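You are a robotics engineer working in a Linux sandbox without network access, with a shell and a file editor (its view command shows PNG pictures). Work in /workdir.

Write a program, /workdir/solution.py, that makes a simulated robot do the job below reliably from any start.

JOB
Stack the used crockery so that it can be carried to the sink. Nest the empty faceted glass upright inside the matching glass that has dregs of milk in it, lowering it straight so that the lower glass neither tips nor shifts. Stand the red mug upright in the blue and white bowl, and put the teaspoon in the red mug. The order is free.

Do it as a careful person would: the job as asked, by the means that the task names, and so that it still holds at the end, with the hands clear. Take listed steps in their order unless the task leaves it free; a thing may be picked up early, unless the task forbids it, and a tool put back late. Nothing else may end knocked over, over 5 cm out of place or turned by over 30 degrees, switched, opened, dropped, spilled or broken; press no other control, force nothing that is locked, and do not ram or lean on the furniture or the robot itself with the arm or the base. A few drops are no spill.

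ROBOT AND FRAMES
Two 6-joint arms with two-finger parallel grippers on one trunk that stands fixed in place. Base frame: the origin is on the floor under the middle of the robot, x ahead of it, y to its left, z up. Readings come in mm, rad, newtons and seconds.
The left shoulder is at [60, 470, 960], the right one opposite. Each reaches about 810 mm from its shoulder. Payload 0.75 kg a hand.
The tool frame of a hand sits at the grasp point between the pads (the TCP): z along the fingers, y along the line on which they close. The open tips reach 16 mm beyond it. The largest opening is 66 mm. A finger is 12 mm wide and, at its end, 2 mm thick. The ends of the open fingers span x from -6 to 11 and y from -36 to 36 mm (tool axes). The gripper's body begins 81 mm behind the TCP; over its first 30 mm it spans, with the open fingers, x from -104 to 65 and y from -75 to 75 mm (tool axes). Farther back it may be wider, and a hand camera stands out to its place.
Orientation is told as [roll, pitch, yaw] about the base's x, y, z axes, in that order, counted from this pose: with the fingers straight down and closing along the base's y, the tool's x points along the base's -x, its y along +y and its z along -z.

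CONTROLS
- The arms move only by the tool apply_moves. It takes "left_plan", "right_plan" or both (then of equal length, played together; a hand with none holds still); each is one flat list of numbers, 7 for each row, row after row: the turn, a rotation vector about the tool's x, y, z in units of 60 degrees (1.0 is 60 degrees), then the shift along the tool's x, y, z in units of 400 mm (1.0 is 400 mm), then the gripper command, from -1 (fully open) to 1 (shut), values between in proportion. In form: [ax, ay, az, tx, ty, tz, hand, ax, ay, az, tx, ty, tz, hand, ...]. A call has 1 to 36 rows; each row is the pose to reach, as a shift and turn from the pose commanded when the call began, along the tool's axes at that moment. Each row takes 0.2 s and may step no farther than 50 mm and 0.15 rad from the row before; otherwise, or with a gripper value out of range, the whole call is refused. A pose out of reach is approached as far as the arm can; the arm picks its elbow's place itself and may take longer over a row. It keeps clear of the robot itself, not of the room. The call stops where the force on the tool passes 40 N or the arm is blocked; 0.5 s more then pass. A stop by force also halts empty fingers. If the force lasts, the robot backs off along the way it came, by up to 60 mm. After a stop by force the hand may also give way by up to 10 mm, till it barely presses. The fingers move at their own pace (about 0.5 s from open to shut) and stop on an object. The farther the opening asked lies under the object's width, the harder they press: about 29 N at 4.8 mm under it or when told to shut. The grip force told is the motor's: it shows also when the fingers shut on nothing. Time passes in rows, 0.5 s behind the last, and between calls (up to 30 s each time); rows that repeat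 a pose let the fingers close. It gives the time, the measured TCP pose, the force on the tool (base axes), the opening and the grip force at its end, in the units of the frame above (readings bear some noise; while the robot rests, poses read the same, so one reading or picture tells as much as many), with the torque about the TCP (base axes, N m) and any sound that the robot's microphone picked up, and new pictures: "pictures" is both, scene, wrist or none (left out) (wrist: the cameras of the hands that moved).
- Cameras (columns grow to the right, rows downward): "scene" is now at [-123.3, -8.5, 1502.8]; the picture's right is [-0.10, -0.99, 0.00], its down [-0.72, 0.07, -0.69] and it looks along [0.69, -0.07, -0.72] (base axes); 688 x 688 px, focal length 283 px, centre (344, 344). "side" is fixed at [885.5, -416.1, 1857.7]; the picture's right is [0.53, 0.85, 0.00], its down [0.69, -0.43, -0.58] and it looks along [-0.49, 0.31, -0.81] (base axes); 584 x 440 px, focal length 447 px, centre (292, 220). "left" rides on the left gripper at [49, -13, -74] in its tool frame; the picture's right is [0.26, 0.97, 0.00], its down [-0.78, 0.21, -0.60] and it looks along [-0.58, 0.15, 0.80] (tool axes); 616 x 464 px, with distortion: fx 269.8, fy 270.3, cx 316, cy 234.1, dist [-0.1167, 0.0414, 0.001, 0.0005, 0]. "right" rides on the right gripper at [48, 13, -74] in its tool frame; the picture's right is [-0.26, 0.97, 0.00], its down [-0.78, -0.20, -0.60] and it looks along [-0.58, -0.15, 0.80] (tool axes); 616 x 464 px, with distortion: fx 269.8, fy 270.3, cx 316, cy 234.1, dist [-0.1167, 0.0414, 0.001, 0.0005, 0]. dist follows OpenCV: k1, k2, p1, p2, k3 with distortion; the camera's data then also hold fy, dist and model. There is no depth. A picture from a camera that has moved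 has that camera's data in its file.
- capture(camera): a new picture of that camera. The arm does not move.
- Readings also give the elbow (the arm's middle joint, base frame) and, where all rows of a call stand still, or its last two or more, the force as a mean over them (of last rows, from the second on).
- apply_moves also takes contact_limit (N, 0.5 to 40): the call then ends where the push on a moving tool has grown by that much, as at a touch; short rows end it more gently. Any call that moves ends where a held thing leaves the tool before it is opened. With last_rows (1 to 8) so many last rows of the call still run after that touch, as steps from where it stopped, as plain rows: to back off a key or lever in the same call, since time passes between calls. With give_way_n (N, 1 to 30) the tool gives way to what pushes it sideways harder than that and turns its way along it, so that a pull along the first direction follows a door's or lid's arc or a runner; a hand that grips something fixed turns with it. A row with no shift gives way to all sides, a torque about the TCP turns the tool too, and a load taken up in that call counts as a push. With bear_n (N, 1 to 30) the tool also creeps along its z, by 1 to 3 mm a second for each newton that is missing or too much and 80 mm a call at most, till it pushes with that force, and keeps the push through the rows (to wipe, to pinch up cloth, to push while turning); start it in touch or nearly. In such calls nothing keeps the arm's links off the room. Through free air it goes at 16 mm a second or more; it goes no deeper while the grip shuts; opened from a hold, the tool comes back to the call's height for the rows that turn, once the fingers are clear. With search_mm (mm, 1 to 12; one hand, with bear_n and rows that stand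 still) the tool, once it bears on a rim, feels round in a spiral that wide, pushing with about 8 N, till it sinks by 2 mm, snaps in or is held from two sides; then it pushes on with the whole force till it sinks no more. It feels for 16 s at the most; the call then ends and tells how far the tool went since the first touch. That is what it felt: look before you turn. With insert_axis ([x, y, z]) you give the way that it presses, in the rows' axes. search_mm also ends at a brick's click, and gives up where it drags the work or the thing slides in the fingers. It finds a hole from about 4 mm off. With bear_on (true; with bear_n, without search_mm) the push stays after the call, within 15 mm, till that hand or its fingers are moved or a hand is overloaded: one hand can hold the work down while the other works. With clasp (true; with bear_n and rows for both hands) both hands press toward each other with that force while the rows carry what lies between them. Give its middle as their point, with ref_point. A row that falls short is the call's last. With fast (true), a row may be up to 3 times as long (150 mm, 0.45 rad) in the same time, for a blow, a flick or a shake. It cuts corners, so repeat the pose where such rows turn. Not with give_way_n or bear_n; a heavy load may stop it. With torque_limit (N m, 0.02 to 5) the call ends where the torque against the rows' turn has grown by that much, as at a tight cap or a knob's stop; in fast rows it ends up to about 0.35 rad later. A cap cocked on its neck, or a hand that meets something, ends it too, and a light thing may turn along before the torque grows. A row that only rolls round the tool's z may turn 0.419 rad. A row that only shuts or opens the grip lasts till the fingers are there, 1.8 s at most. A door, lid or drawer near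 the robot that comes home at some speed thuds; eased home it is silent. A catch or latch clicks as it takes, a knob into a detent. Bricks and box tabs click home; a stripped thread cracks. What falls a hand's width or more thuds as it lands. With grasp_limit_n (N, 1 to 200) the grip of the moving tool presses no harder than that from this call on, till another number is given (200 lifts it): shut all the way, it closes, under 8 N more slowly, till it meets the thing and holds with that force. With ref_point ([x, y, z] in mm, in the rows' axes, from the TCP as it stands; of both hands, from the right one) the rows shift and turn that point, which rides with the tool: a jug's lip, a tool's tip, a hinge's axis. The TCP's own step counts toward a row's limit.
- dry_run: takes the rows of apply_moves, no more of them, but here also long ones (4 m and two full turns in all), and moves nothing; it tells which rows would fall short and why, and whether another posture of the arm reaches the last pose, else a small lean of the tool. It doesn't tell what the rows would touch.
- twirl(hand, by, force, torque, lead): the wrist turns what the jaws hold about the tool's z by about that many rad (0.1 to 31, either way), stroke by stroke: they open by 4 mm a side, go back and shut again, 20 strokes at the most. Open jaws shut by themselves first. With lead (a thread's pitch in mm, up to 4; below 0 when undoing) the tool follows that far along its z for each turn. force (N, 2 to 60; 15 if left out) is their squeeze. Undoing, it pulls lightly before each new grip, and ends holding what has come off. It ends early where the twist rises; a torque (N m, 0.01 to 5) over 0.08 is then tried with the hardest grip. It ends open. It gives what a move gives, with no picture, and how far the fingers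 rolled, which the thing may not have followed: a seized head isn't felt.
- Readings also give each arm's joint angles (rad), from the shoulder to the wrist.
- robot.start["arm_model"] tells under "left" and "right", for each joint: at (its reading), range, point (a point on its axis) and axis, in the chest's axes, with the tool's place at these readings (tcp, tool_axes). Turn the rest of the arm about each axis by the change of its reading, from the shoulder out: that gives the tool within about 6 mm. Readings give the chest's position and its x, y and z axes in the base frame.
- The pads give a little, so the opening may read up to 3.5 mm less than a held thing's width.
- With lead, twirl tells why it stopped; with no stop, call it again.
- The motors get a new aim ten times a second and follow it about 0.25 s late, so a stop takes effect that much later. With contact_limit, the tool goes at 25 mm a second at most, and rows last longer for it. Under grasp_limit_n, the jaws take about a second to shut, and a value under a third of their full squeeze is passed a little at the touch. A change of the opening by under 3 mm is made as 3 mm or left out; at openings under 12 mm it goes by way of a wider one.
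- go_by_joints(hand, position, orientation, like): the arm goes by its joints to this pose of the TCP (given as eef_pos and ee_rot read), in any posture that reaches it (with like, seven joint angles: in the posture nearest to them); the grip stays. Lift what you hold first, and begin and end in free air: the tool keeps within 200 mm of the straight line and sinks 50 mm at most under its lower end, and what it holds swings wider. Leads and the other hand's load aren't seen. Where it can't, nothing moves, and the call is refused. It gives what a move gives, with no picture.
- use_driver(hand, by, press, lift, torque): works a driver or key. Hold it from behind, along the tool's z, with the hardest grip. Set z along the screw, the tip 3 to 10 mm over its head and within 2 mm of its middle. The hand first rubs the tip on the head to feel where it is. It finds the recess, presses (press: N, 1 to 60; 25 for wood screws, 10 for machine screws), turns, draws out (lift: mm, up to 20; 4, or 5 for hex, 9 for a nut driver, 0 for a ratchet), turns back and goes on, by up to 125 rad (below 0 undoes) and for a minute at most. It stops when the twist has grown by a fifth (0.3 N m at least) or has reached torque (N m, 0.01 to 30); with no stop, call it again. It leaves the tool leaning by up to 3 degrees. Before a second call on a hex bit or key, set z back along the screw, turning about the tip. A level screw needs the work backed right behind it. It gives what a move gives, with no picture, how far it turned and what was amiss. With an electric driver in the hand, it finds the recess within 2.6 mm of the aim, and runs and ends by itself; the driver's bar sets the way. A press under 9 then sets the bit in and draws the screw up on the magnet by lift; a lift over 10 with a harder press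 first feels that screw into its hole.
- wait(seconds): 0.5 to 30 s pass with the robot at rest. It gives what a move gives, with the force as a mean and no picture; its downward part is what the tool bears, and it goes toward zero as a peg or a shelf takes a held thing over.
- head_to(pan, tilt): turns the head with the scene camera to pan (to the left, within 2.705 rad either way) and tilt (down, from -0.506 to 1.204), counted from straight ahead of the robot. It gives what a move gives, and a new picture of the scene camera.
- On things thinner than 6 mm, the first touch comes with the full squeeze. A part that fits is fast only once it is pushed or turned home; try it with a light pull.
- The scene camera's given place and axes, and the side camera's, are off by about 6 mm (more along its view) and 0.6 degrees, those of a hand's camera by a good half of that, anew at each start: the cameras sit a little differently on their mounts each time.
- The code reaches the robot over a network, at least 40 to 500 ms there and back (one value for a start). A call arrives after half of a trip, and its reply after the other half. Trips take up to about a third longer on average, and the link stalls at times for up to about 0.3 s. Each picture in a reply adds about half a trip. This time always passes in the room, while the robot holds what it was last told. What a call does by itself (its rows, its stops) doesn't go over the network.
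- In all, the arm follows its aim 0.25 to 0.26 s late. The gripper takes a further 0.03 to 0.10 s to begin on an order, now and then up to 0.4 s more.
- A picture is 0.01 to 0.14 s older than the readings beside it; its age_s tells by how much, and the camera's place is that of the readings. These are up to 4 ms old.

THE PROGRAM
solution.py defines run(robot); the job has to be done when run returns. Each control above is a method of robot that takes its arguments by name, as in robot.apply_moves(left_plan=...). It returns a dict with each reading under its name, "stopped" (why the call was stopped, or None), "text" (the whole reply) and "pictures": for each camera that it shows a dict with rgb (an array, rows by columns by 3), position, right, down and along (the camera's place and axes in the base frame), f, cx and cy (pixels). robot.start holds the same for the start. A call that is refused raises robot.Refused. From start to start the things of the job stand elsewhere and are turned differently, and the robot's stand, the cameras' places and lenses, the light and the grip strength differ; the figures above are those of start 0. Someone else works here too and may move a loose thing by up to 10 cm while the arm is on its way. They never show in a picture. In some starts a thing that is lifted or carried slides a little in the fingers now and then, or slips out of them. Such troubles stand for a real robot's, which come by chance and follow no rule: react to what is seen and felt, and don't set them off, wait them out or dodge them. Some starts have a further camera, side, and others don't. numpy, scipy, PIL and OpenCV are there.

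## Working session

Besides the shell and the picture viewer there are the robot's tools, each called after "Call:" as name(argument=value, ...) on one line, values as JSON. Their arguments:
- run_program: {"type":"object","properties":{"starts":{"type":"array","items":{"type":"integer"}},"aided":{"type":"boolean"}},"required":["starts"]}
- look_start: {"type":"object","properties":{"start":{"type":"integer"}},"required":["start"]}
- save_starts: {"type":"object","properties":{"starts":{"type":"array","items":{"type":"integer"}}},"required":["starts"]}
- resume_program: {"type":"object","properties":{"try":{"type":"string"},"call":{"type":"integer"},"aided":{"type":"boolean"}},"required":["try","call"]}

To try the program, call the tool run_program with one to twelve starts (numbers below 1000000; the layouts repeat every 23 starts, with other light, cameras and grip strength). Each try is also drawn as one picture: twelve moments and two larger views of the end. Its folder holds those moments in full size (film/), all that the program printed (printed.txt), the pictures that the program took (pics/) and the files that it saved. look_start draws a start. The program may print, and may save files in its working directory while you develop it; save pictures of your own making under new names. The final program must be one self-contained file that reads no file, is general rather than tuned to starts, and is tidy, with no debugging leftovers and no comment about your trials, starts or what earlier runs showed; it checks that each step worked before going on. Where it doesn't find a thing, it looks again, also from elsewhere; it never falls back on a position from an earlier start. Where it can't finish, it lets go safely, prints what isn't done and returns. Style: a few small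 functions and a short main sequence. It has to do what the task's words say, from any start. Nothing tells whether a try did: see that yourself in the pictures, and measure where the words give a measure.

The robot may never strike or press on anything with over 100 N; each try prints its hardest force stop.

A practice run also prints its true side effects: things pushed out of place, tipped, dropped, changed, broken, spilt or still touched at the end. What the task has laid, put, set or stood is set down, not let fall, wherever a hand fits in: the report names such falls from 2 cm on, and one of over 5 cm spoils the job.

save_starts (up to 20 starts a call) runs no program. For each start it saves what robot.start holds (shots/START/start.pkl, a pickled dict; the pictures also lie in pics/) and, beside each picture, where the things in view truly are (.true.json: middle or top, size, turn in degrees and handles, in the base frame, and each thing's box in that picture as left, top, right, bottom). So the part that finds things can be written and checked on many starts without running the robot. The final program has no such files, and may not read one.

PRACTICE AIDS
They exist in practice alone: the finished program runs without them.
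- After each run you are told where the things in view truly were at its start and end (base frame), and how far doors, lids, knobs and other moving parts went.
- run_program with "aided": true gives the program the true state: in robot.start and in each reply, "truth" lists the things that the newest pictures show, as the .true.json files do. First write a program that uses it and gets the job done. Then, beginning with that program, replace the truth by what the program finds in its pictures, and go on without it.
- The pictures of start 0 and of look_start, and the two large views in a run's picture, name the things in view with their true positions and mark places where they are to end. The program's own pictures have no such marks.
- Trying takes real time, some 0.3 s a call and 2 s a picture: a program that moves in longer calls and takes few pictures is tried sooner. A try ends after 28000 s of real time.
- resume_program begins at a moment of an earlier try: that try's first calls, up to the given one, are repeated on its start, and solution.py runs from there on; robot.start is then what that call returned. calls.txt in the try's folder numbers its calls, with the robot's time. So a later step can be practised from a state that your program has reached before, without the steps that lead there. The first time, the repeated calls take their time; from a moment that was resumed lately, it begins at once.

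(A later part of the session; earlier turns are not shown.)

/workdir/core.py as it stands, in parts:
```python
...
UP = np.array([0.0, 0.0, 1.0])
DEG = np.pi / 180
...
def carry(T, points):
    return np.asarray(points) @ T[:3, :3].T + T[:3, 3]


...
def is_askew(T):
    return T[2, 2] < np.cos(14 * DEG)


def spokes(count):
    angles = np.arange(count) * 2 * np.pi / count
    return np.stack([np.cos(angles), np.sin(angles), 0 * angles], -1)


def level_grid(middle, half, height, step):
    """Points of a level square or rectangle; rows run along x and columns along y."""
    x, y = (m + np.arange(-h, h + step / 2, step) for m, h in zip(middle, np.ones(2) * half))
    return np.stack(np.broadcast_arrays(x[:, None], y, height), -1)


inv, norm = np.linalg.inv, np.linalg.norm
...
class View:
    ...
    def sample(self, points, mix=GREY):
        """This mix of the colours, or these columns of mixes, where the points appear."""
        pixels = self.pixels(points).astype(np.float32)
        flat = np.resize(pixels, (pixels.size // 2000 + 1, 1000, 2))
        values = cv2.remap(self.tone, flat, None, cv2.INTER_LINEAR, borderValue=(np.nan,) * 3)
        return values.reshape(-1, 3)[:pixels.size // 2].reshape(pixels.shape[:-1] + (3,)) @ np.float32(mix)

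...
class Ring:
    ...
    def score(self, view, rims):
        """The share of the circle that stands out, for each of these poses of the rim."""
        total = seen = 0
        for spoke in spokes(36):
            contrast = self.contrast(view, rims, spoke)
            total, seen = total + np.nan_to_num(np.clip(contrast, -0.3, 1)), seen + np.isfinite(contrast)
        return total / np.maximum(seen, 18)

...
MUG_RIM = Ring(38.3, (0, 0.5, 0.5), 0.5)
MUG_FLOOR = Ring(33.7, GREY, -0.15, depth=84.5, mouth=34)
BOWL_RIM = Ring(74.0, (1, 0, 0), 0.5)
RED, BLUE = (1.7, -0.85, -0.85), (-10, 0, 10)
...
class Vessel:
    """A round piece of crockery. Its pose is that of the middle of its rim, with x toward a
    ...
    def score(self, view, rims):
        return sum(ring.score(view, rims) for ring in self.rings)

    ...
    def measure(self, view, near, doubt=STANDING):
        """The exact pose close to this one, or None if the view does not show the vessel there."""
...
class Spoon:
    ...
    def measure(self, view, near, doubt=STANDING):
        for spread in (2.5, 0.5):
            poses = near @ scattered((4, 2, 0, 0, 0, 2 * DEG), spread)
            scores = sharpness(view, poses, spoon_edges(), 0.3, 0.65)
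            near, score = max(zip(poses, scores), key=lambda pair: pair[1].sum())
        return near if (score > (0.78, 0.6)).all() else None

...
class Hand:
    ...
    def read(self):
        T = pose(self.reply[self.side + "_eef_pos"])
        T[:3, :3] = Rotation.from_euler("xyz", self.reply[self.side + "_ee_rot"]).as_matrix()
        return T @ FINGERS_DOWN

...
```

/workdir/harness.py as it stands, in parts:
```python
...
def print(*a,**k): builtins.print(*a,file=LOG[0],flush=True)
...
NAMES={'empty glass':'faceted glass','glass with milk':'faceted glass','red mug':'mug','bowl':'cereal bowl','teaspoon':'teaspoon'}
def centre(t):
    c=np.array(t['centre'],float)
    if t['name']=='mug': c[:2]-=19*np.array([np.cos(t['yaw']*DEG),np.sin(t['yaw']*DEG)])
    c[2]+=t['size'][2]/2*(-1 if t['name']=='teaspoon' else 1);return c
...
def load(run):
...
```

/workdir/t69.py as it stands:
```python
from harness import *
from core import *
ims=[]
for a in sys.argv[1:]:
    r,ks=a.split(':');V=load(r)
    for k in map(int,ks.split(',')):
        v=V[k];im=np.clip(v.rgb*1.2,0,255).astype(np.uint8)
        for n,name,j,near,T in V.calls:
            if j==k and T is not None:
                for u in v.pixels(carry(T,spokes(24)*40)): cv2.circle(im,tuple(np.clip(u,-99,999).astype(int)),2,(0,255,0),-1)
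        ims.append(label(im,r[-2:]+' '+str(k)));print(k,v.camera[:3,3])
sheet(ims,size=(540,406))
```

Call:
run_program(starts=[2,4,9,12,16,20], aided=true)

```text
start 2: the program ran to its end; ended at 141 s after 72 calls; force stops 0; side effects: none; picture: runs/033_start2/film.png
truly, at the start (base frame, mm): faceted glass middle [485.0, -198.0, 965.0], turned -20.0 degrees; faceted glass middle [435.0, -442.0, 965.0], turned 76.0 degrees; mug middle [422.0, 134.0, 967.0], turned 160.0 degrees; cereal bowl middle [436.0, 358.0, 954.0], turned -169.0 degrees; teaspoon middle [409.0, -57.0, 927.0], turned -55.0 degrees; black probe middle [645.0, 428.0, 926.0], turned -90.0 degrees; red probe middle [670.0, 428.0, 926.0], turned -90.0 degrees
truly, at the end (base frame, mm): faceted glass middle [485.0, -198.0, 965.0], turned -20.0 degrees; faceted glass middle [435.0, -442.0, 965.0], turned 76.0 degrees; mug middle [424.0, 361.0, 981.0], turned 163.0 degrees; cereal bowl middle [436.0, 358.0, 954.0], turned -169.0 degrees; teaspoon middle [409.0, -57.0, 927.0], turned -55.0 degrees; black probe middle [645.0, 428.0, 926.0], turned -90.0 degrees
truly, parts that move: multimeter dial turns from -90 (shut) to 90 (open) degrees: 0 at the start, 0 to 0 on the way, 0 at the end

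start 4: the program ran to its end; ended at 396 s after 165 calls; force stops 0; side effects: mug tipped; picture: runs/033_start4/film.png
truly, at the start (base frame, mm): faceted glass middle [348.0, -135.0, 965.0], turned -56.0 degrees; faceted glass middle [443.0, -378.0, 965.0], turned 24.0 degrees; mug middle [399.0, 5.0, 967.0], turned -72.0 degrees; cereal bowl middle [403.0, 349.0, 954.0], turned 119.0 degrees; teaspoon middle [298.0, 128.0, 927.0], turned -99.0 degrees; black probe middle [545.0, 478.0, 926.0], turned -90.0 degrees; red probe middle [570.0, 478.0, 926.0], turned -90.0 degrees; hob screw middle [590.0, -460.0, 928.0], turned -90.0 degrees; hob screw middle [586.0, -550.0, 923.0], turned -87.0 degrees; hob screw middle [612.0, -518.0, 923.0], turned 47.0 degrees; plug fuse middle [619.0, 455.0, 923.0], turned -82.0 degrees; black test lead middle [584.0, 635.0, 923.0]; red test lead middle [608.0, 595.0, 923.0]; blanking cap middle [620.0, -330.0, 944.0], turned -90.0 degrees; gas union middle [620.0, -330.0, 935.0], turned -90.0 degrees; insulating tape middle [600.0, -680.0, 929.0], turned -90.0 degrees
truly, at the end (base frame, mm): faceted glass middle [348.0, -135.0, 965.0], turned -56.0 degrees; faceted glass middle [443.0, -378.0, 965.0], turned 24.0 degrees; mug middle [422.0, 140.0, 951.0], turned -24.0 degrees; cereal bowl middle [403.0, 349.0, 954.0], turned 119.0 degrees; teaspoon middle [298.0, 128.0, 927.0], turned -99.0 degrees; black probe middle [545.0, 478.0, 926.0], turned -90.0 degrees; red probe middle [570.0, 478.0, 926.0], turned -90.0 degrees; hob screw middle [590.0, -460.0, 928.0], turned -90.0 degrees; hob screw middle [586.0, -550.0, 923.0], turned -87.0 degrees; hob screw middle [612.0, -518.0, 923.0], turned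 47.0 degrees; plug fuse middle [619.0, 455.0, 923.0], turned -82.0 degrees; black test lead middle [584.0, 635.0, 923.0]; red test lead middle [608.0, 595.0, 923.0]; blanking cap middle [620.0, -330.0, 944.0], turned -90.0 degrees; gas union middle [620.0, -330.0, 935.0], turned -90.0 degrees; insulating tape middle [600.0, -680.0, 929.0], turned -90.0 degrees
truly, parts that move: tool drawer slides from 0 (shut) to 420 (open) mm: 0 at the start, 0 to 0 on the way, 0 at the end
c84 Trouble: no hand can take the red mug where it stands.
c104 Trouble: no hand can take the red mug where it stands.
c124 Trouble: no hand can take the red mug where it stands.
c144 Trouble: no hand can take the red mug where it stands.
c164 Trouble: no hand can take the red mug where it stands.
c164 NOT DONE red mug

start 9: the program ran to its end; ended at 221 s after 95 calls; force stops 0; side effects: none; picture: runs/033_start9/film.png
truly, at the start (base frame, mm): faceted glass middle [372.0, -105.0, 965.0], turned 6.0 degrees; faceted glass middle [521.0, -297.0, 965.0], turned -107.0 degrees; mug middle [490.0, 38.0, 967.0], turned 33.0 degrees; cereal bowl middle [398.0, 284.0, 954.0], turned 83.0 degrees; teaspoon middle [368.0, 77.0, 927.0], turned -91.0 degrees; black probe middle [595.0, 478.0, 926.0], turned -90.0 degrees; red probe middle [620.0, 478.0, 926.0], turned -90.0 degrees; hob screw middle [640.0, -460.0, 928.0], turned -90.0 degrees; hob screw middle [636.0, -550.0, 923.0], turned -87.0 degrees; hob screw middle [662.0, -518.0, 923.0], turned 47.0 degrees; plug fuse middle [669.0, 455.0, 923.0], turned -82.0 degrees; black test lead middle [634.0, 635.0, 923.0]; red test lead middle [658.0, 595.0, 923.0]; blanking cap middle [670.0, -330.0, 944.0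], turned -90.0 degrees
truly, at the end (base frame, mm): faceted glass middle [372.0, -105.0, 965.0], turned 6.0 degrees; faceted glass middle [521.0, -297.0, 965.0], turned -107.0 degrees; mug middle [412.0, 286.0, 980.0], turned 15.0 degrees; cereal bowl middle [398.0, 284.0, 954.0], turned 82.0 degrees; teaspoon middle [368.0, 77.0, 927.0], turned -91.0 degrees; black probe middle [595.0, 478.0, 926.0], turned -90.0 degrees; red probe middle [620.0, 478.0, 926.0], turned -90.0 degrees; hob screw middle [640.0, -460.0, 928.0], turned -90.0 degrees; hob screw middle [636.0, -550.0, 923.0], turned -87.0 degrees
c39 Trouble: the red mug is no longer where it was.

start 12: the program ran to its end; ended at 946 s after 365 calls; force stops 0; side effects: none; picture: runs/033_start12/film.png
truly, at the start (base frame, mm): faceted glass middle [362.0, -86.0, 965.0], turned -98.0 degrees; faceted glass middle [560.0, -287.0, 965.0], turned 111.0 degrees; mug middle [519.0, 68.0, 967.0], turned -87.0 degrees; cereal bowl middle [443.0, 338.0, 954.0], turned 159.0 degrees; teaspoon middle [375.0, 121.0, 927.0], turned -87.0 degrees; hob screw middle [636.0, -500.0, 923.0], turned -87.0 degrees; hob screw middle [640.0, -410.0, 928.0], turned -90.0 degrees; hob screw middle [662.0, -468.0, 923.0], turned 47.0 degrees; insulating tape middle [650.0, -630.0, 929.0], turned -90.0 degrees
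truly, at the end (base frame, mm): faceted glass middle [362.0, -86.0, 965.0], turned -98.0 degrees; faceted glass middle [560.0, -287.0, 965.0], turned 111.0 degrees; mug middle [446.0, 350.0, 980.0], turned 80.0 degrees; cereal bowl middle [443.0, 338.0, 954.0], turned 159.0 degrees; teaspoon middle [354.0, 123.0, 928.0], turned -108.0 degrees; black probe middle [595.0, 528.0, 926.0], turned -90.0 degrees; red probe middle [620.0, 528.0, 926.0], turned -90.0 degrees; hob screw middle [636.0, -500.0, 923.0], turned -87.0 degrees; hob screw middle [640.0, -410.0, 928.0], turned -90.0 degrees; hob screw middle [662.0, -468.0, 923.0], turned 47.0 degrees
truly, parts that move: tool drawer slides from 0 (shut) to 420 (open) mm: 0 at the start, 0 to 0 on the way, 0 at the end
c157 Trouble: the red mug lay with its mouth out of reach.
c258 Trouble: the red mug is no longer where it was.

start 16: the program ran to its end; ended at 130 s after 73 calls; force stops 0; side effects: none; picture: runs/033_start16/film.png
truly, at the start (base frame, mm): faceted glass middle [480.0, -164.0, 965.0], turned 57.0 degrees; faceted glass middle [588.0, -373.0, 965.0], turned -5.0 degrees; mug middle [488.0, 113.0, 967.0], turned 4.0 degrees; cereal bowl middle [455.0, 281.0, 954.0], turned -153.0 degrees; teaspoon middle [359.0, 71.0, 927.0], turned 121.0 degrees; black probe middle [595.0, 428.0, 926.0], turned -90.0 degrees; red probe middle [620.0, 428.0, 926.0], turned -90.0 degrees; hob screw middle [640.0, -510.0, 928.0], turned -90.0 degrees; black test lead middle [634.0, 585.0, 923.0]; hob screw middle [636.0, -600.0, 923.0], turned -87.0 degrees; red test lead middle [658.0, 545.0, 923.0]; blanking cap middle [670.0, -380.0, 944.0], turned -90.0 degrees; hob screw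 middle [662.0, -568.0, 923.0], turned 47.0 degrees; plug fuse middle [669.0, 405.0, 923.0], turned -82.0 degrees; gas union middle [670.0, -380.0, 935.0], turned -90.0 degrees; cross-head screwdriver middle [600.0, -170.0, 934.0], turned 86.0 degrees
truly, at the end (base frame, mm): faceted glass middle [480.0, -164.0, 965.0], turned 57.0 degrees; faceted glass middle [588.0, -373.0, 965.0], turned -5.0 degrees; mug middle [469.0, 282.0, 980.0], turned 4.0 degrees; cereal bowl middle [455.0, 281.0, 954.0], turned -153.0 degrees; teaspoon middle [359.0, 71.0, 927.0], turned 121.0 degrees; black probe middle [595.0, 428.0, 926.0], turned -90.0 degrees; red probe middle [620.0, 428.0, 926.0], turned -90.0 degrees; hob screw middle [640.0, -510.0, 928.0], turned -90.0 degrees; black test lead middle [634.0, 585.0, 923.0]
truly, parts that move: multimeter dial turns from -90 (shut) to 90 (open) degrees: 0 at the start, 0 to 0 on the way, 0 at the end

start 20: the program ran to its end; ended at 1567 s after 432 calls; force stops 0; side effects: mug tipped; picture: runs/033_start20/film.png
truly, at the start (base frame, mm): faceted glass middle [351.0, -197.0, 965.0], turned -139.0 degrees; faceted glass middle [471.0, -397.0, 965.0], turned 24.0 degrees; mug middle [441.0, 113.0, 967.0], turned 89.0 degrees; cereal bowl middle [392.0, 280.0, 954.0], turned 170.0 degrees; teaspoon middle [344.0, 8.0, 927.0], turned 107.0 degrees; black probe middle [545.0, 378.0, 926.0], turned -90.0 degrees; red probe middle [570.0, 378.0, 926.0], turned -90.0 degrees; black test lead middle [584.0, 535.0, 923.0]; red test lead middle [608.0, 495.0, 923.0]; plug fuse middle [619.0, 355.0, 923.0], turned -82.0 degrees; cross-head screwdriver middle [550.0, -220.0, 934.0], turned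 86.0 degrees; plug fuse middle [664.0, 380.0, 923.0], turned -82.0 degrees
truly, at the end (base frame, mm): faceted glass middle [351.0, -197.0, 965.0], turned -139.0 degrees; faceted glass middle [471.0, -397.0, 965.0], turned 24.0 degrees; mug middle [409.0, 169.0, 969.0], turned 103.0 degrees; cereal bowl middle [392.0, 280.0, 954.0], turned 171.0 degrees; teaspoon middle [344.0, 8.0, 927.0], turned 107.0 degrees; black probe middle [545.0, 378.0, 926.0], turned -90.0 degrees; red probe middle [570.0, 378.0, 926.0], turned -90.0 degrees; black test lead middle [584.0, 535.0, 923.0]; red test lead middle [608.0, 495.0, 923.0]; hob screw middle [590.0, -560.0, 928.0], turned -90.0 degrees; blanking cap middle [620.0, -430.0, 944.0], turned -90.0 degrees; cross-head screwdriver middle [550.0, -220.0, 934.0], turned 86.0 degrees; gas union middle [620.0, -430.0, 935.0], turned -90.0 degrees; plug fuse middle [619.0, 355.0, 923.0], turned -82.0 degrees; hob screw middle [586.0, -650.0, 923.0], turned -87.0 degrees; hob screw middle [612.0, -618.0, 923.0], turned 47.0 degrees
truly, parts that move: multimeter dial turns from -90 (shut) to 90 (open) degrees: 0 at the start, 0 to 0 on the way, 0 at the end
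c139 Trouble: the red mug is nowhere to be seen.
c208 Trouble: the red mug is nowhere to be seen.
c280 Trouble: the red mug is nowhere to be seen.
c354 Trouble: the red mug is nowhere to be seen.
c426 Trouble: the red mug is not between the fingers.
c426 NOT DONE red mug
```

```bash
cd /workdir && cp core_028.py solution.py; for r in runs/033*; do echo $r; sed -n '/LA[IY]/,$p' $r/log.txt | grep -E "LA[IY]|SWIVEL|AXIS|PLAN|Trouble|STOP|located red|SOUND|NOT|IS_IN.*True" | sed 's/  */ /g; s/(\[8[0-9][0-9][^)]*)//' | cut -c1-150 | head -16; done
```

```text
runs/033_start12
LAID red mug [ 456. 119.2 1008.6] mouth -89
 v48 c140 AXIS red mug (array([431.7, 101.2, 959.3]), 45) 0.9545454545454546 [([448.0, 91.0, 951.0], -46.0, 89)]
SWIVEL c157 red mug left [([452.0, 107.0, 951.0], 3.0, 89)]
Trouble: the red mug lay with its mouth out of reach.
 located red mug [428.3 61. 959.3] yaw -155 tilt 88.4 | err [ -4.7 -45. -39.2] true yaw 3.0 tilt 89
PLAN t628 red mug right tilt 30 [ 0.7 0.8 1. 1.1 0.8 -1.5] relay [ 1.9 0.1 0. -4.2 1.4 -0.7] [-0.1 -0.5 0.6] 46
 located red mug [ 457.7 -1.8 1015. ] yaw 128 tilt 0.0 | err [-4.5 0.5 0.5] true yaw 126.0 tilt 0
PLAN t709 red mug left tilt 30 [-0.9 0.6 1. -0.1 1. -2.8] [ 0.8 -0.2 0.1 -1.9 1.2 -0.3] [-0.8 0.2 0.9] 155
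Trouble: the red mug is no longer where it was.
 located red mug [ 475.8 -69.2 1015. ] yaw 128 tilt 0.0 | err [-4.3 0.1 0.5] true yaw 126.0 tilt 0
PLAN t754 red mug right tilt 30 [0.6 0.6 1. 0.6 1.4 1.8] relay [ 1.9 0.1 0. -4.2 1.4 -0.7] [-0.1 -0.5 0.6] 46
 located red mug [ 472.2 -66.6 1015. ] yaw 128 tilt 0.0 | err [-8. 2.8 0.5] true yaw 126.0 tilt 0
 located red mug [ 459.2 -0.5 1015. ] yaw 80 tilt 0.0 | err [-3.5 0.2 0.5] true yaw 80.0 tilt 0
PLAN t862 red mug left tilt 30 [-0.9 0.5 1. -0.2 1. -2.7] [ 0.8 -0.2 0.2 -1.9 1.2 -0.3] [-0.8 0.2 0.8] 185
 located red mug [ 437.5 332. 1029.3] yaw 84 tilt 0.6 | err [-5.2 0.8 1.8] true yaw 80.0 tilt 1
 IS_IN v100 red mug True 1.0 [ 437.5 332. 1029.3] yaw 84 tilt 0.6 [('facet', 362, -86, 965, 0), ('facet', 560, -287, 965, 0), ('mug', 446, 350, 980, 1
runs/033_start16
LAY impossible
 located red mug [ 474.6 112. 1015. ] yaw 4 tilt 0.0 | err [5.5 0.3 0.5] true yaw 4.0 tilt 0
PLAN t64 red mug left tilt 10 [-0.7 0.5 1. -0.2 1.5 -2. ] [-1.5 0.1 0. 3.6 -1.7 -1.1] [-0.9 -0.4 0.7] 25
 located red mug [ 452.1 281.7 1026. ] yaw 0 tilt 4.8 | err [ 2. 1. -1.5] true yaw 4.0 tilt 5
 IS_IN v18 red mug True 1.0 [ 452.1 281.7 1026. ] yaw 0 tilt 4.8 [('facet', 480, -164, 965, 0), ('facet', 588, -373, 965, 0), ('mug', 469, 282, 980, 5
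runs/033_start2
LAY impossible
 located red mug [ 442.7 127.5 1015. ] yaw 160 tilt 0.0 | err [2.9 0. 0.5] true yaw 160.0 tilt 0
PLAN t72 red mug left tilt 0 [-0.7 0.5 1.1 0.1 1.6 -0.6] [ 1.3 0. -0.1 -3.5 -0.8 1.1] [-0.9 0.5 0.1] 26
 located red mug [ 445.7 357. 1029.2] yaw 164 tilt 3.0 | err [3.5 1.5 0.7] true yaw 163.0 tilt 3
 IS_IN v18 red mug True 1.0 [ 445.7 357. 1029.2] yaw 164 tilt 3.0 [('facet', 485, -198, 965, 0), ('facet', 435, -442, 965, 0), ('mug', 424, 361, 981, 
runs/033_start20
LAID red mug [ 422.6 145.6 1008.2] mouth 16
 v48 c139 AXIS red mug False 0.7386363636363636 [([388.0, 164.0, 968.0], 95.0, 89)]
Trouble: the red mug is nowhere to be seen.
 v79 c208 AXIS red mug False 0.7083333333333334 [([388.0, 164.0, 968.0], 95.0, 89)]
Trouble: the red mug is nowhere to be seen.
 v111 c280 AXIS red mug False 0.7083333333333334 [([388.0, 164.0, 968.0], 95.0, 89)]
Trouble: the red mug is nowhere to be seen.
 v144 c354 AXIS red mug False 0.7234848484848485 [([388.0, 164.0, 968.0], 95.0, 89)]
Trouble: the red mug is nowhere to be seen.
 located red mug [340.9 146.1 959.3] yaw 99 tilt 94.2 | err [-48.8 1. -56.2] true yaw 95.0 tilt 89
PLAN t1521 red mug left tilt 20 [-1.3 0.3 2. 1.6 1.2 -2.6] [-0.4 0.4 -0.6 0.7 0.5 -0.2] [-0.8 0.3 1.1] 359
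Trouble: the red mug is not between the fingers.
NOT DONE red mug
runs/033_start4
LAID red mug [ 426.8 107. 1008.1] mouth 11
 located red mug [ 441.8 -374.5 1015. ] yaw -0 tilt 0.0 | err [ 37.2 -522.3 16.5] true yaw -24.0 tilt 89
Trouble: no hand can take the red mug where it stands.
 located red mug [ 441.8 -374.8 1015. ] yaw -116 tilt 0.0 | err [ 37.1 -522.6 16.5] true yaw -24.0 tilt 89
Trouble: no hand can take the red mug where it stands.
 located red mug [ 441.6 -375.1 1015. ] yaw -0 tilt 0.0 | err [ 37. -522.8 16.5] true yaw -24.0 tilt 89
Trouble: no hand can take the red mug where it stands.
 located red mug [ 441.9 -375.8 1015. ] yaw 0 tilt 0.0 | err [ 37.3 -523.5 16.5] true yaw -24.0 tilt 89
Trouble: no hand can take the red mug where it stands.
 located red mug [ 441.9 -375. 1015. ] yaw 0 tilt 0.0 | err [ 37.3 -522.8 16.5] true yaw -24.0 tilt 89
Trouble: no hand can take the red mug where it stands.
NOT DONE red mug
runs/033_start9
LAY impossible
 located red mug [ 484.2 27. 1015. ] yaw 28 tilt 0.0 | err [10.1 -0.7 0.5] true yaw 33.0 tilt 0
PLAN t93 red mug left tilt 30 [-0.7 0.5 1.1 -0.4 1.2 -2.5] [-2.2 0.6 -0.8 5.1 -2.6 -1.6] [-0.6 0.2 0.2] 23
Trouble: the red mug is no longer where it was.
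 located red mug [ 491.6 104.1 1015. ] yaw 36 tilt 0.0 | err [10.3 0.7 0.5] true yaw 34.0 tilt 0
PLAN t135 red mug left tilt 20 [-0.6 0.5 1.1 -0.4 1.5 -2. ] [-2.3 0.8 -0.8 5.2 -2.7 -1.6] [-0.6 0.2 -1.2] 40
 located red mug [ 400.7 283. 1026.6] yaw 12 tilt 5.8 | err [ 7.1 1.9 -0.9] true yaw 15.0 tilt 6
 IS_IN v25 red mug True 1.0 [ 400.7 283. 1026.6] yaw 12 tilt 5.8 [('facet', 372, -105, 965, 0), ('facet', 521, -297, 965, 0), ('mug', 412, 286, 980, 6
```

```bash
cd /workdir; sed -n '/LAID/,/Trouble/p' runs/033_start4/log.txt | cut -c1-170; grep -B3 "located red mug \[ *340" runs/033_start20/log.txt | cut -c1-170
```

```text
LAID red mug [ 426.8  107.  1008.1] mouth 11
 v16 c68 bowl: a=1.00 [402.5 349.4 988. ] yaw 0 tilt 0.0 d [0.7 0.6 0. ] | err [-0.5  0.4  0. ] true yaw 119.0 tilt 0
 v17 c70 bowl: a=1.00 [401.8 350.3 988. ] yaw 0 tilt 0.0 d [-0.7  0.9 -0. ] | err [-1.2  1.3  0. ] true yaw 119.0 tilt 0
  located bowl [401.8 350.3 988. ] yaw 0 tilt 0.0 | err [-1.2  1.3  0. ] true yaw 119.0 tilt 0
  IS_IN v17 red mug False 0.27 [ 390.8   96.6 1015. ] yaw 0 tilt 0.0 False
 v18 c72 red mug: a=0.16 None  | err [ 115.7 -167.7   16.5] true yaw -24.0 tilt 89
 v18 c72 red mug: a=0.35 None  | err [ 52.7 -31.2  16.5] true yaw -24.0 tilt 89
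 v18 c72 red mug: a=0.21 None  | err [  6.2 -29.7  16.5] true yaw -24.0 tilt 89
overview red mug [array([ 480., -159.]), array([533., -70.]), array([ 480., -100.])]
 v19 c76 red mug: a=0.31 None  | err [ 124.1 -297.5   16.5] true yaw -24.0 tilt 89
 v19 c76 red mug: a=0.22 None  | err [ 203.6 -257.    16.5] true yaw -24.0 tilt 89
 v19 c76 red mug: a=0.33 None  | err [ 158.6 -240.5   16.5] true yaw -24.0 tilt 89
 v20 c78 red mug: a=0.27 None  | err [ 199.3 -287.6   16.5] true yaw -24.0 tilt 89
 v20 c78 red mug: a=0.32 None  | err [ 121.3 -308.6   16.5] true yaw -24.0 tilt 89
 v20 c78 red mug: a=0.26 None  | err [ 128.8 -266.6   16.5] true yaw -24.0 tilt 89
 v21 c80 red mug: a=0.21 None  | err [ 200.6 -299.9   16.5] true yaw -24.0 tilt 89
 v21 c80 red mug: a=0.28 None  | err [ 179.6 -199.4   16.5] true yaw -24.0 tilt 89
 v21 c80 red mug: a=0.16 None  | err [ 160.1 -269.9   16.5] true yaw -24.0 tilt 89
 v22 c82 red mug: a=1.00 [ 436.2 -380.5 1015. ] yaw -0 tilt 0.0 d [-0.3  0.5 -0. ] | err [  31.6 -528.2   16.5] true yaw -24.0 tilt 89
 v23 c84 red mug: a=0.73 [ 441.8 -374.5 1015. ] yaw -0 tilt 0.0 d [ 5.6  5.9 -0. ] | err [  37.2 -522.3   16.5] true yaw -24.0 tilt 89
  located red mug [ 441.8 -374.5 1015. ] yaw -0 tilt 0.0 | err [  37.2 -522.3   16.5] true yaw -24.0 tilt 89
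Trouble: no hand can take the red mug where it stands.
 v170 c415 red mug: a=0.51 None  | err [-24.5  52.2  15.4] true yaw 95.0 tilt 89
 v170 c415 red mug: a=1.00 [341.2 144.5 959.3] yaw -1 tilt 91.7 d [-5.3 -7.   5.4] | err [-48.4  -0.6 -56.2] true yaw 95.0 tilt 89
 v171 c417 red mug: a=0.76 [340.9 146.1 959.3] yaw 1 tilt 94.2 d [-0.4  1.6  0. ] | err [-48.8   1.  -56.2] true yaw 95.0 tilt 89
  located red mug [340.9 146.1 959.3] yaw 99 tilt 94.2 | err [-48.8   1.  -56.2] true yaw 95.0 tilt 89
```

```bash
cd /workdir && python3 t69.py 033_start4:22,23,18 033_start20:48,170,171 && python3 -c "
import cv2;im=cv2.imread('/workdir/v/a.png');cv2.imwrite('/workdir/v/a.png',cv2.resize(im,None,fx=.8,fy=.8,interpolation=cv2.INTER_AREA))"
```

```text
22 [ 254.8 -478.9 1279.2]
23 [ 419.5 -332.7 1218.9]
18 [ 290.8  187.2 1247.7]
48 [ 343.2  199.9 1199.6]
170 [ 225.3    7.9 1110.2]
171 [ 171.5  122.5 1123.8]
```

View /workdir/v/a.png

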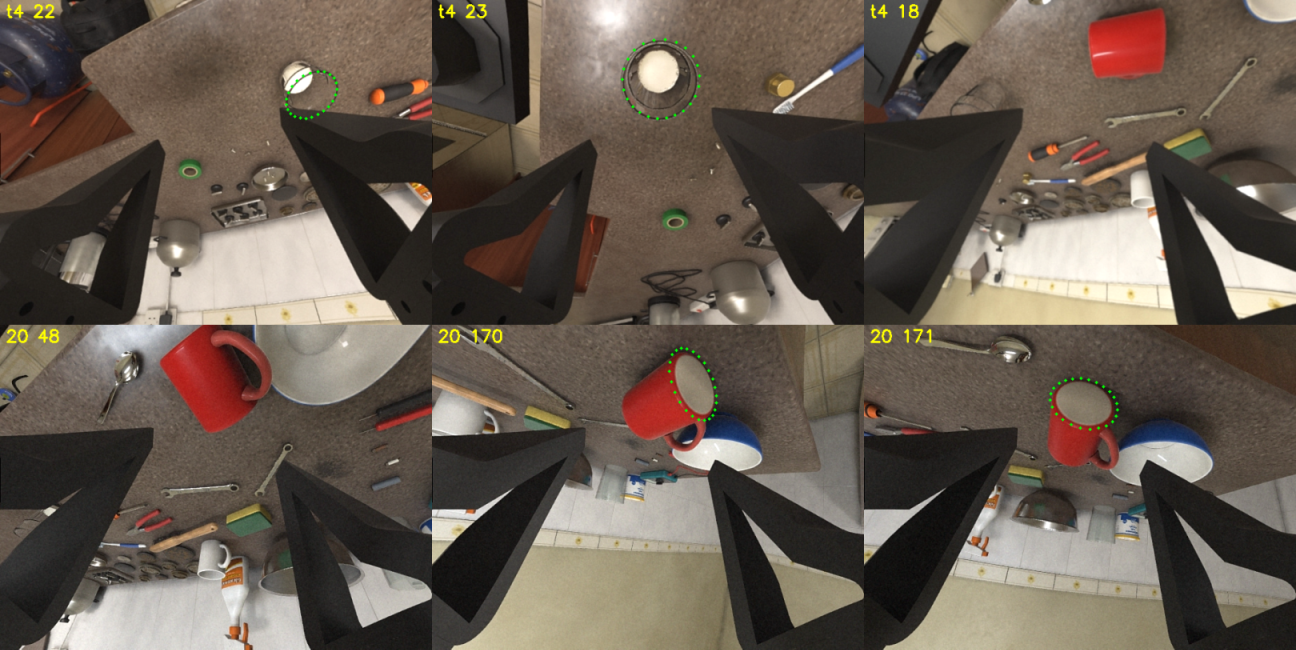

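```bash
cd /workdir && cat > t75.py <<'E'
import glob
from harness import *
from core import *
mug = Vessel("red mug", (MUG_RIM, MUG_FLOOR), (95, 109), tint=RED, handle=True, pinch=27, depth=14)
def st(v,rim):
    wall = [spokes(36) * (39.3 - 0.1 * depth) - UP * depth for depth in (0, 3, 10, 25)]
    s=v.sample(carry(rim, wall), RED)
    return (s > 1).any(0).mean(), (s>0.7).any(0).mean(), float(MUG_RIM.score(v,rim)), np.nanmedian(np.nanmax(s,0))
T=[];Fa=[];As=[]
for run in [r.split('/')[1] for a in sys.argv[1:] for r in sorted(glob.glob(f'runs/{a}*/log.pkl'))]:
    V=load(run);n=0
    for kind,name,k,near,R in V.calls:
        if kind!='measure' or R is None: continue
        if name=='red mug' and is_askew(R):
            v=V[k];g=v.sample(carry(R,level_grid((0,0),22,0,2)));lip=v.sample(carry(R,spokes(36)*36.5))
            print('askew',run,k,'lean',round(np.arccos(R[2,2])/DEG),'std',round(float(np.nanstd(g)),3),'lip-in',round(float(np.nanmedian(lip)-np.nanmedian(g)),2))
            continue
        if is_askew(R) or norm(V.raw[k]['tool'][:3,3]-R[:3,3])<115: continue
        if name=='red mug': T.append((*st(V[k],R),run,k))
        elif 'glass' in name and n<3:
            n+=1;v=V[k];M=mug.measure(v,R)
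            if M is not None: Fa.append((*st(v,M),run,k))
print(len(T),len(Fa))
for t in sorted(T)[:10]: print('true',np.round(t[:4],2).tolist(),t[4:])
for t in sorted(Fa)[-4:]+sorted(Fa,key=lambda t:t[2])[-4:]: print('glass',np.round(t[:4],2).tolist(),t[4:])
E
python3 t75.py 017 018 021 022 023 032 033 2>&1 | grep -v Warn | cut -c1-120 | tail -52
```

```text
askew 022_start100 158 lean 15 std 0.081 lip-in 0.39
askew 022_start100 177 lean 17 std 0.201 lip-in 0.03
askew 022_start100 199 lean 18 std 0.209 lip-in 0.04
askew 022_start100 202 lean 14 std 0.057 lip-in 0.42
askew 022_start100 221 lean 17 std 0.199 lip-in 0.02
askew 022_start100 224 lean 16 std 0.104 lip-in 0.49
askew 022_start100 243 lean 18 std 0.213 lip-in 0.04
askew 022_start100 309 lean 18 std 0.212 lip-in 0.03
askew 032_start210 24 lean 28 std 0.017 lip-in -0.02
askew 032_start210 26 lean 91 std 0.056 lip-in -0.77
askew 032_start210 26 lean 89 std 0.402 lip-in 0.34
askew 032_start210 32 lean 91 std 0.054 lip-in -0.75
askew 032_start210 36 lean 91 std 0.051 lip-in -0.64
askew 032_start210 58 lean 92 std 0.053 lip-in -0.62
askew 032_start210 60 lean 90 std 0.219 lip-in 0.5
askew 032_start210 61 lean 89 std 0.211 lip-in 0.56
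askew 033_start12 27 lean 27 std 0.029 lip-in -0.04
askew 033_start12 35 lean 86 std 0.115 lip-in 0.69
askew 033_start12 35 lean 87 std 0.107 lip-in 0.92
askew 033_start12 35 lean 87 std 0.101 lip-in 0.93
askew 033_start12 42 lean 87 std 0.116 lip-in 0.89
askew 033_start12 42 lean 86 std 0.099 lip-in 0.9
askew 033_start12 42 lean 87 std 0.11 lip-in 0.85
askew 033_start12 60 lean 23 std 0.026 lip-in -0.02
askew 033_start12 72 lean 88 std 0.311 lip-in 0.02
askew 033_start12 73 lean 88 std 0.498 lip-in 0.67
askew 033_start20 40 lean 92 std 0.055 lip-in -0.69
askew 033_start20 98 lean 91 std 0.06 lip-in -0.75
askew 033_start20 136 lean 91 std 0.059 lip-in -0.71
askew 033_start20 164 lean 91 std 0.052 lip-in -0.85
askew 033_start20 168 lean 91 std 0.06 lip-in -0.74
askew 033_start20 170 lean 92 std 0.056 lip-in -0.88
askew 033_start20 171 lean 94 std 0.061 lip-in -0.87
726 157
true [0.0, 0.0, 0.08, 0.43] ('021_start3', 59)
true [0.0, 0.0, 0.1, 0.3] ('033_start20', 22)
true [0.0, 0.0, 0.18, 0.21] ('018_start92', 132)
true [0.0, 0.0, 0.2, 0.41] ('018_start96', 139)
true [0.0, 0.0, 0.24, 0.3] ('018_start92', 42)
true [0.0, 0.0, 0.25, 0.43] ('022_start100', 246)
true [0.0, 0.0, 0.25, 0.42] ('022_start100', 268)
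true [0.0, 0.0, 0.25, 0.18] ('018_start92', 88)
true [0.0, 0.0, 0.26, 0.43] ('022_start100', 180)
true [0.0, 0.0, 0.26, 0.18] ('018_start92', 136)
glass [0.08, 0.17, 0.53, 0.44] ('018_start88', 8)
glass [0.11, 0.11, 0.54, 0.37] ('022_start102', 8)
glass [0.11, 0.11, 0.58, 0.32] ('017_start79', 8)
glass [0.11, 0.17, 0.69, 0.59] ('023_start111', 8)
glass [0.0, 0.0, 0.81, 0.4] ('021_start5', 10)
glass [0.0, 0.0, 0.82, 0.43] ('023_start107', 6)
glass [0.0, 0.11, 0.89, 0.49] ('017_start85', 6)
glass [0.0, 0.14, 0.89, 0.59] ('023_start111', 6)
```

```bash
cd /workdir && python3 - <<'E'
s=open('t75.py').read()
s=s.replace("            print('askew'","            if 0: print('askew'")
s=s.replace("        if name=='red mug': T.append((*st(V[k],R),run,k))","""        if name=='red mug':
            ok=any(t['name']=='mug' and t['tilt']<15 and norm(centre(t)-R[:3,3])<20 for t in V.raw[k]['truth'])
            (T if ok else Fa).append((*st(V[k],R),run,k))""")
s=s.replace("[:10]: print('true'","[:14]: print('true'")
open('t75.py','w').write(s)
E
python3 t75.py 015 016 017 018 021 022 023 033 2>&1 | grep -v Warn | cut -c1-120 | tail -52
```

```text
  return (s > 1).any(0).mean(), (s>0.7).any(0).mean(), float(MUG_RIM.score(v,rim)), np.nanmedian(np.nanmax(s,0))
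685 447
true [0.0, 0.47, 0.98, 0.66] ('017_start84', 46)
true [0.0, 0.5, 0.98, 0.69] ('017_start84', 71)
true [0.0, 0.5, 0.98, 0.69] ('017_start84', 53)
true [0.03, 0.42, 1.0, 0.62] ('017_start84', 62)
true [0.03, 0.44, 0.98, 0.65] ('017_start84', 38)
true [0.03, 0.47, 0.98, 0.67] ('017_start84', 31)
true [0.03, 0.5, 0.98, 0.71] ('017_start84', 61)
true [0.03, 0.53, 0.94, 0.77] ('017_start84', 85)
true [0.06, 0.39, 1.0, 0.61] ('017_start84', 54)
true [0.06, 0.42, 1.0, 0.6] ('017_start84', 32)
true [0.08, 0.39, 1.0, 0.64] ('017_start84', 72)
true [0.08, 0.42, 1.0, 0.63] ('017_start84', 47)
true [0.08, 0.42, 1.0, 0.64] ('017_start84', 72)
true [0.08, 0.44, 1.0, 0.64] ('017_start84', 39)
glass [0.39, 0.42, 0.81, 0.64] ('033_start20', 138)
glass [0.39, 0.44, 0.8, 0.76] ('033_start20', 35)
glass [0.42, 0.56, 0.55, 0.85] ('018_start92', 31)
glass [0.47, 0.56, 0.58, 1.51] ('033_start12', 63)
glass [0.0, 0.0, 0.89, 0.39] ('033_start4', 38)
glass [0.0, 0.0, 0.9, 0.4] ('033_start4', 46)
glass [0.0, 0.0, 0.91, 0.41] ('033_start4', 54)
glass [0.0, 0.0, 0.97, 0.41] ('033_start4', 22)
```

```bash
cd /workdir && cat > t76.py <<'E'
import glob,warnings;warnings.simplefilter('ignore')
from harness import *
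from core import *
TH={'red mug':(MUG_RIM,RED),'bowl':(BOWL_RIM,BLUE)}
out={n:[] for n in TH}
for run in [r.split('/')[1] for a in sys.argv[1:] for r in sorted(glob.glob(f'runs/{a}*/log.pkl'))]:
    V=load(run)
    for kind,name,k,near,R in V.calls:
        if kind!='measure' or R is None or name not in TH or is_askew(R) or norm(V.raw[k]['tool'][:3,3]-R[:3,3])<150: continue
        if not any(t['name']==NAMES[name] and t['tilt']<15 and norm(centre(t)-R[:3,3])<20 for t in V.raw[k]['truth']): continue
        ring,tint=TH[name];v=V[k]
        s=v.sample(carry(R,[spokes(36) * (ring.radius+1 - 0.1 * d) - UP * d for d in (0, 3, 10, 25)]),tint)
        a,b,c=(s>1).any(0).mean(),(s>.7).any(0).mean(),float(ring.score(v,R))
        if a<=.15: out[name].append((round(b,2),round(a,2),round(c,2),run,k))
for n in out: print(n,len(out[n]));[print('  ',*t) for t in sorted(out[n])[:6]]
E
python3 t76.py 013 015 016 017 018 021 022 023 033
```

```text
red mug 7
   0.44 0.03 0.98 017_start84 38
   0.47 0.0 0.98 017_start84 46
   0.47 0.03 0.98 017_start84 31
   0.5 0.0 0.98 017_start84 53
   0.5 0.0 0.98 017_start84 71
   0.5 0.03 0.98 017_start84 61
bowl 15
   0.0 0.0 0.11 017_start80 16
   0.0 0.0 0.5 022_start101 21
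   0.0 0.0 0.7 023_start110 15
   0.03 0.0 0.08 017_start80 17
   0.03 0.03 0.25 033_start9 6
   0.08 0.06 0.19 013_start0 17
```

```bash
cd /workdir && sed -i 's/if a<=.15: out/if a<=.15 and c>.9: out/' t76.py && python3 t76.py 013 015 016 017 018 021 022 023 033 | tail -8; grep -E "^ v(15|16|17|18|19) .*bowl" runs/017_start80/log.txt runs/023_start110/log.txt | cut -c1-170
```

```text
   0.44 0.03 0.98 017_start84 38
   0.47 0.0 0.98 017_start84 46
   0.47 0.03 0.98 017_start84 31
   0.5 0.0 0.98 017_start84 53
   0.5 0.0 0.98 017_start84 71
   0.5 0.03 0.98 017_start84 61
bowl 1
   0.17 0.14 1.0 013_start0 23
runs/017_start80/log.txt: v15 c68 bowl: a=0.99 [412.8 360.9 988. ] yaw -0 tilt 0.0 d [ 0.  -0.2  0. ] | err [ 3.8 -2.1  0. ] true yaw -127.0 tilt 0
runs/017_start80/log.txt: v15 c68 bowl: a=0.05 None  | err [-84.7 131.6   0. ] true yaw -127.0 tilt 0
runs/017_start80/log.txt: v15 c68 bowl: a=0.05 None  | err [ -99.7 -105.4    0. ] true yaw -127.0 tilt 0
runs/017_start80/log.txt: v16 c72 bowl: a=0.48 [419.4 362.9 988. ] yaw 0 tilt 0.0 d [0.6 0.6 0. ] | err [10.4 -0.1  0. ] true yaw -127.0 tilt 0
runs/017_start80/log.txt: v16 c72 bowl: a=0.36 None  | err [ -83.2 -126.7    0. ] true yaw -127.0 tilt 0
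runs/017_start80/log.txt: v16 c72 bowl: a=0.09 None  | err [-36.7  11.3   0. ] true yaw -127.0 tilt 0
runs/017_start80/log.txt: v17 c74 bowl: a=1.00 [404.8 364.2 988. ] yaw -0 tilt 0.0 d [-0.5  0.1 -0. ] | err [-4.2  1.2 -0. ] true yaw -127.0 tilt 0
runs/017_start80/log.txt: v18 c76 bowl: a=1.00 [407.  364.9 988. ] yaw -0 tilt 0.0 d [2.2 0.7 0. ] | err [-2.   1.9 -0. ] true yaw -127.0 tilt 0
runs/017_start80/log.txt: v18 c97 bowl: a=1.00 [407.  363.5 988. ] yaw -0 tilt 0.0 d [-0.  -1.4  0. ] | err [-2.   0.5 -0. ] true yaw -127.0 tilt 0
runs/023_start110/log.txt: v15 c69 bowl: a=1.00 [378.7 367.  988. ] yaw -0 tilt 0.0 d [-0.3  0.4  0. ] | err [-0.3 -1.   0. ] true yaw -52.0 tilt 0
runs/023_start110/log.txt: v16 c71 bowl: a=1.00 [381.2 367.1 988. ] yaw -0 tilt 0.0 d [2.5 0.1 0. ] | err [ 2.2 -0.9  0. ] true yaw -52.0 tilt 0
runs/023_start110/log.txt: v16 c94 bowl: a=1.00 [376.1 368.4 988. ] yaw -0 tilt 0.0 d [-5.2  1.3 -0. ] | err [-2.9  0.4 -0. ] true yaw -52.0 tilt 0
```

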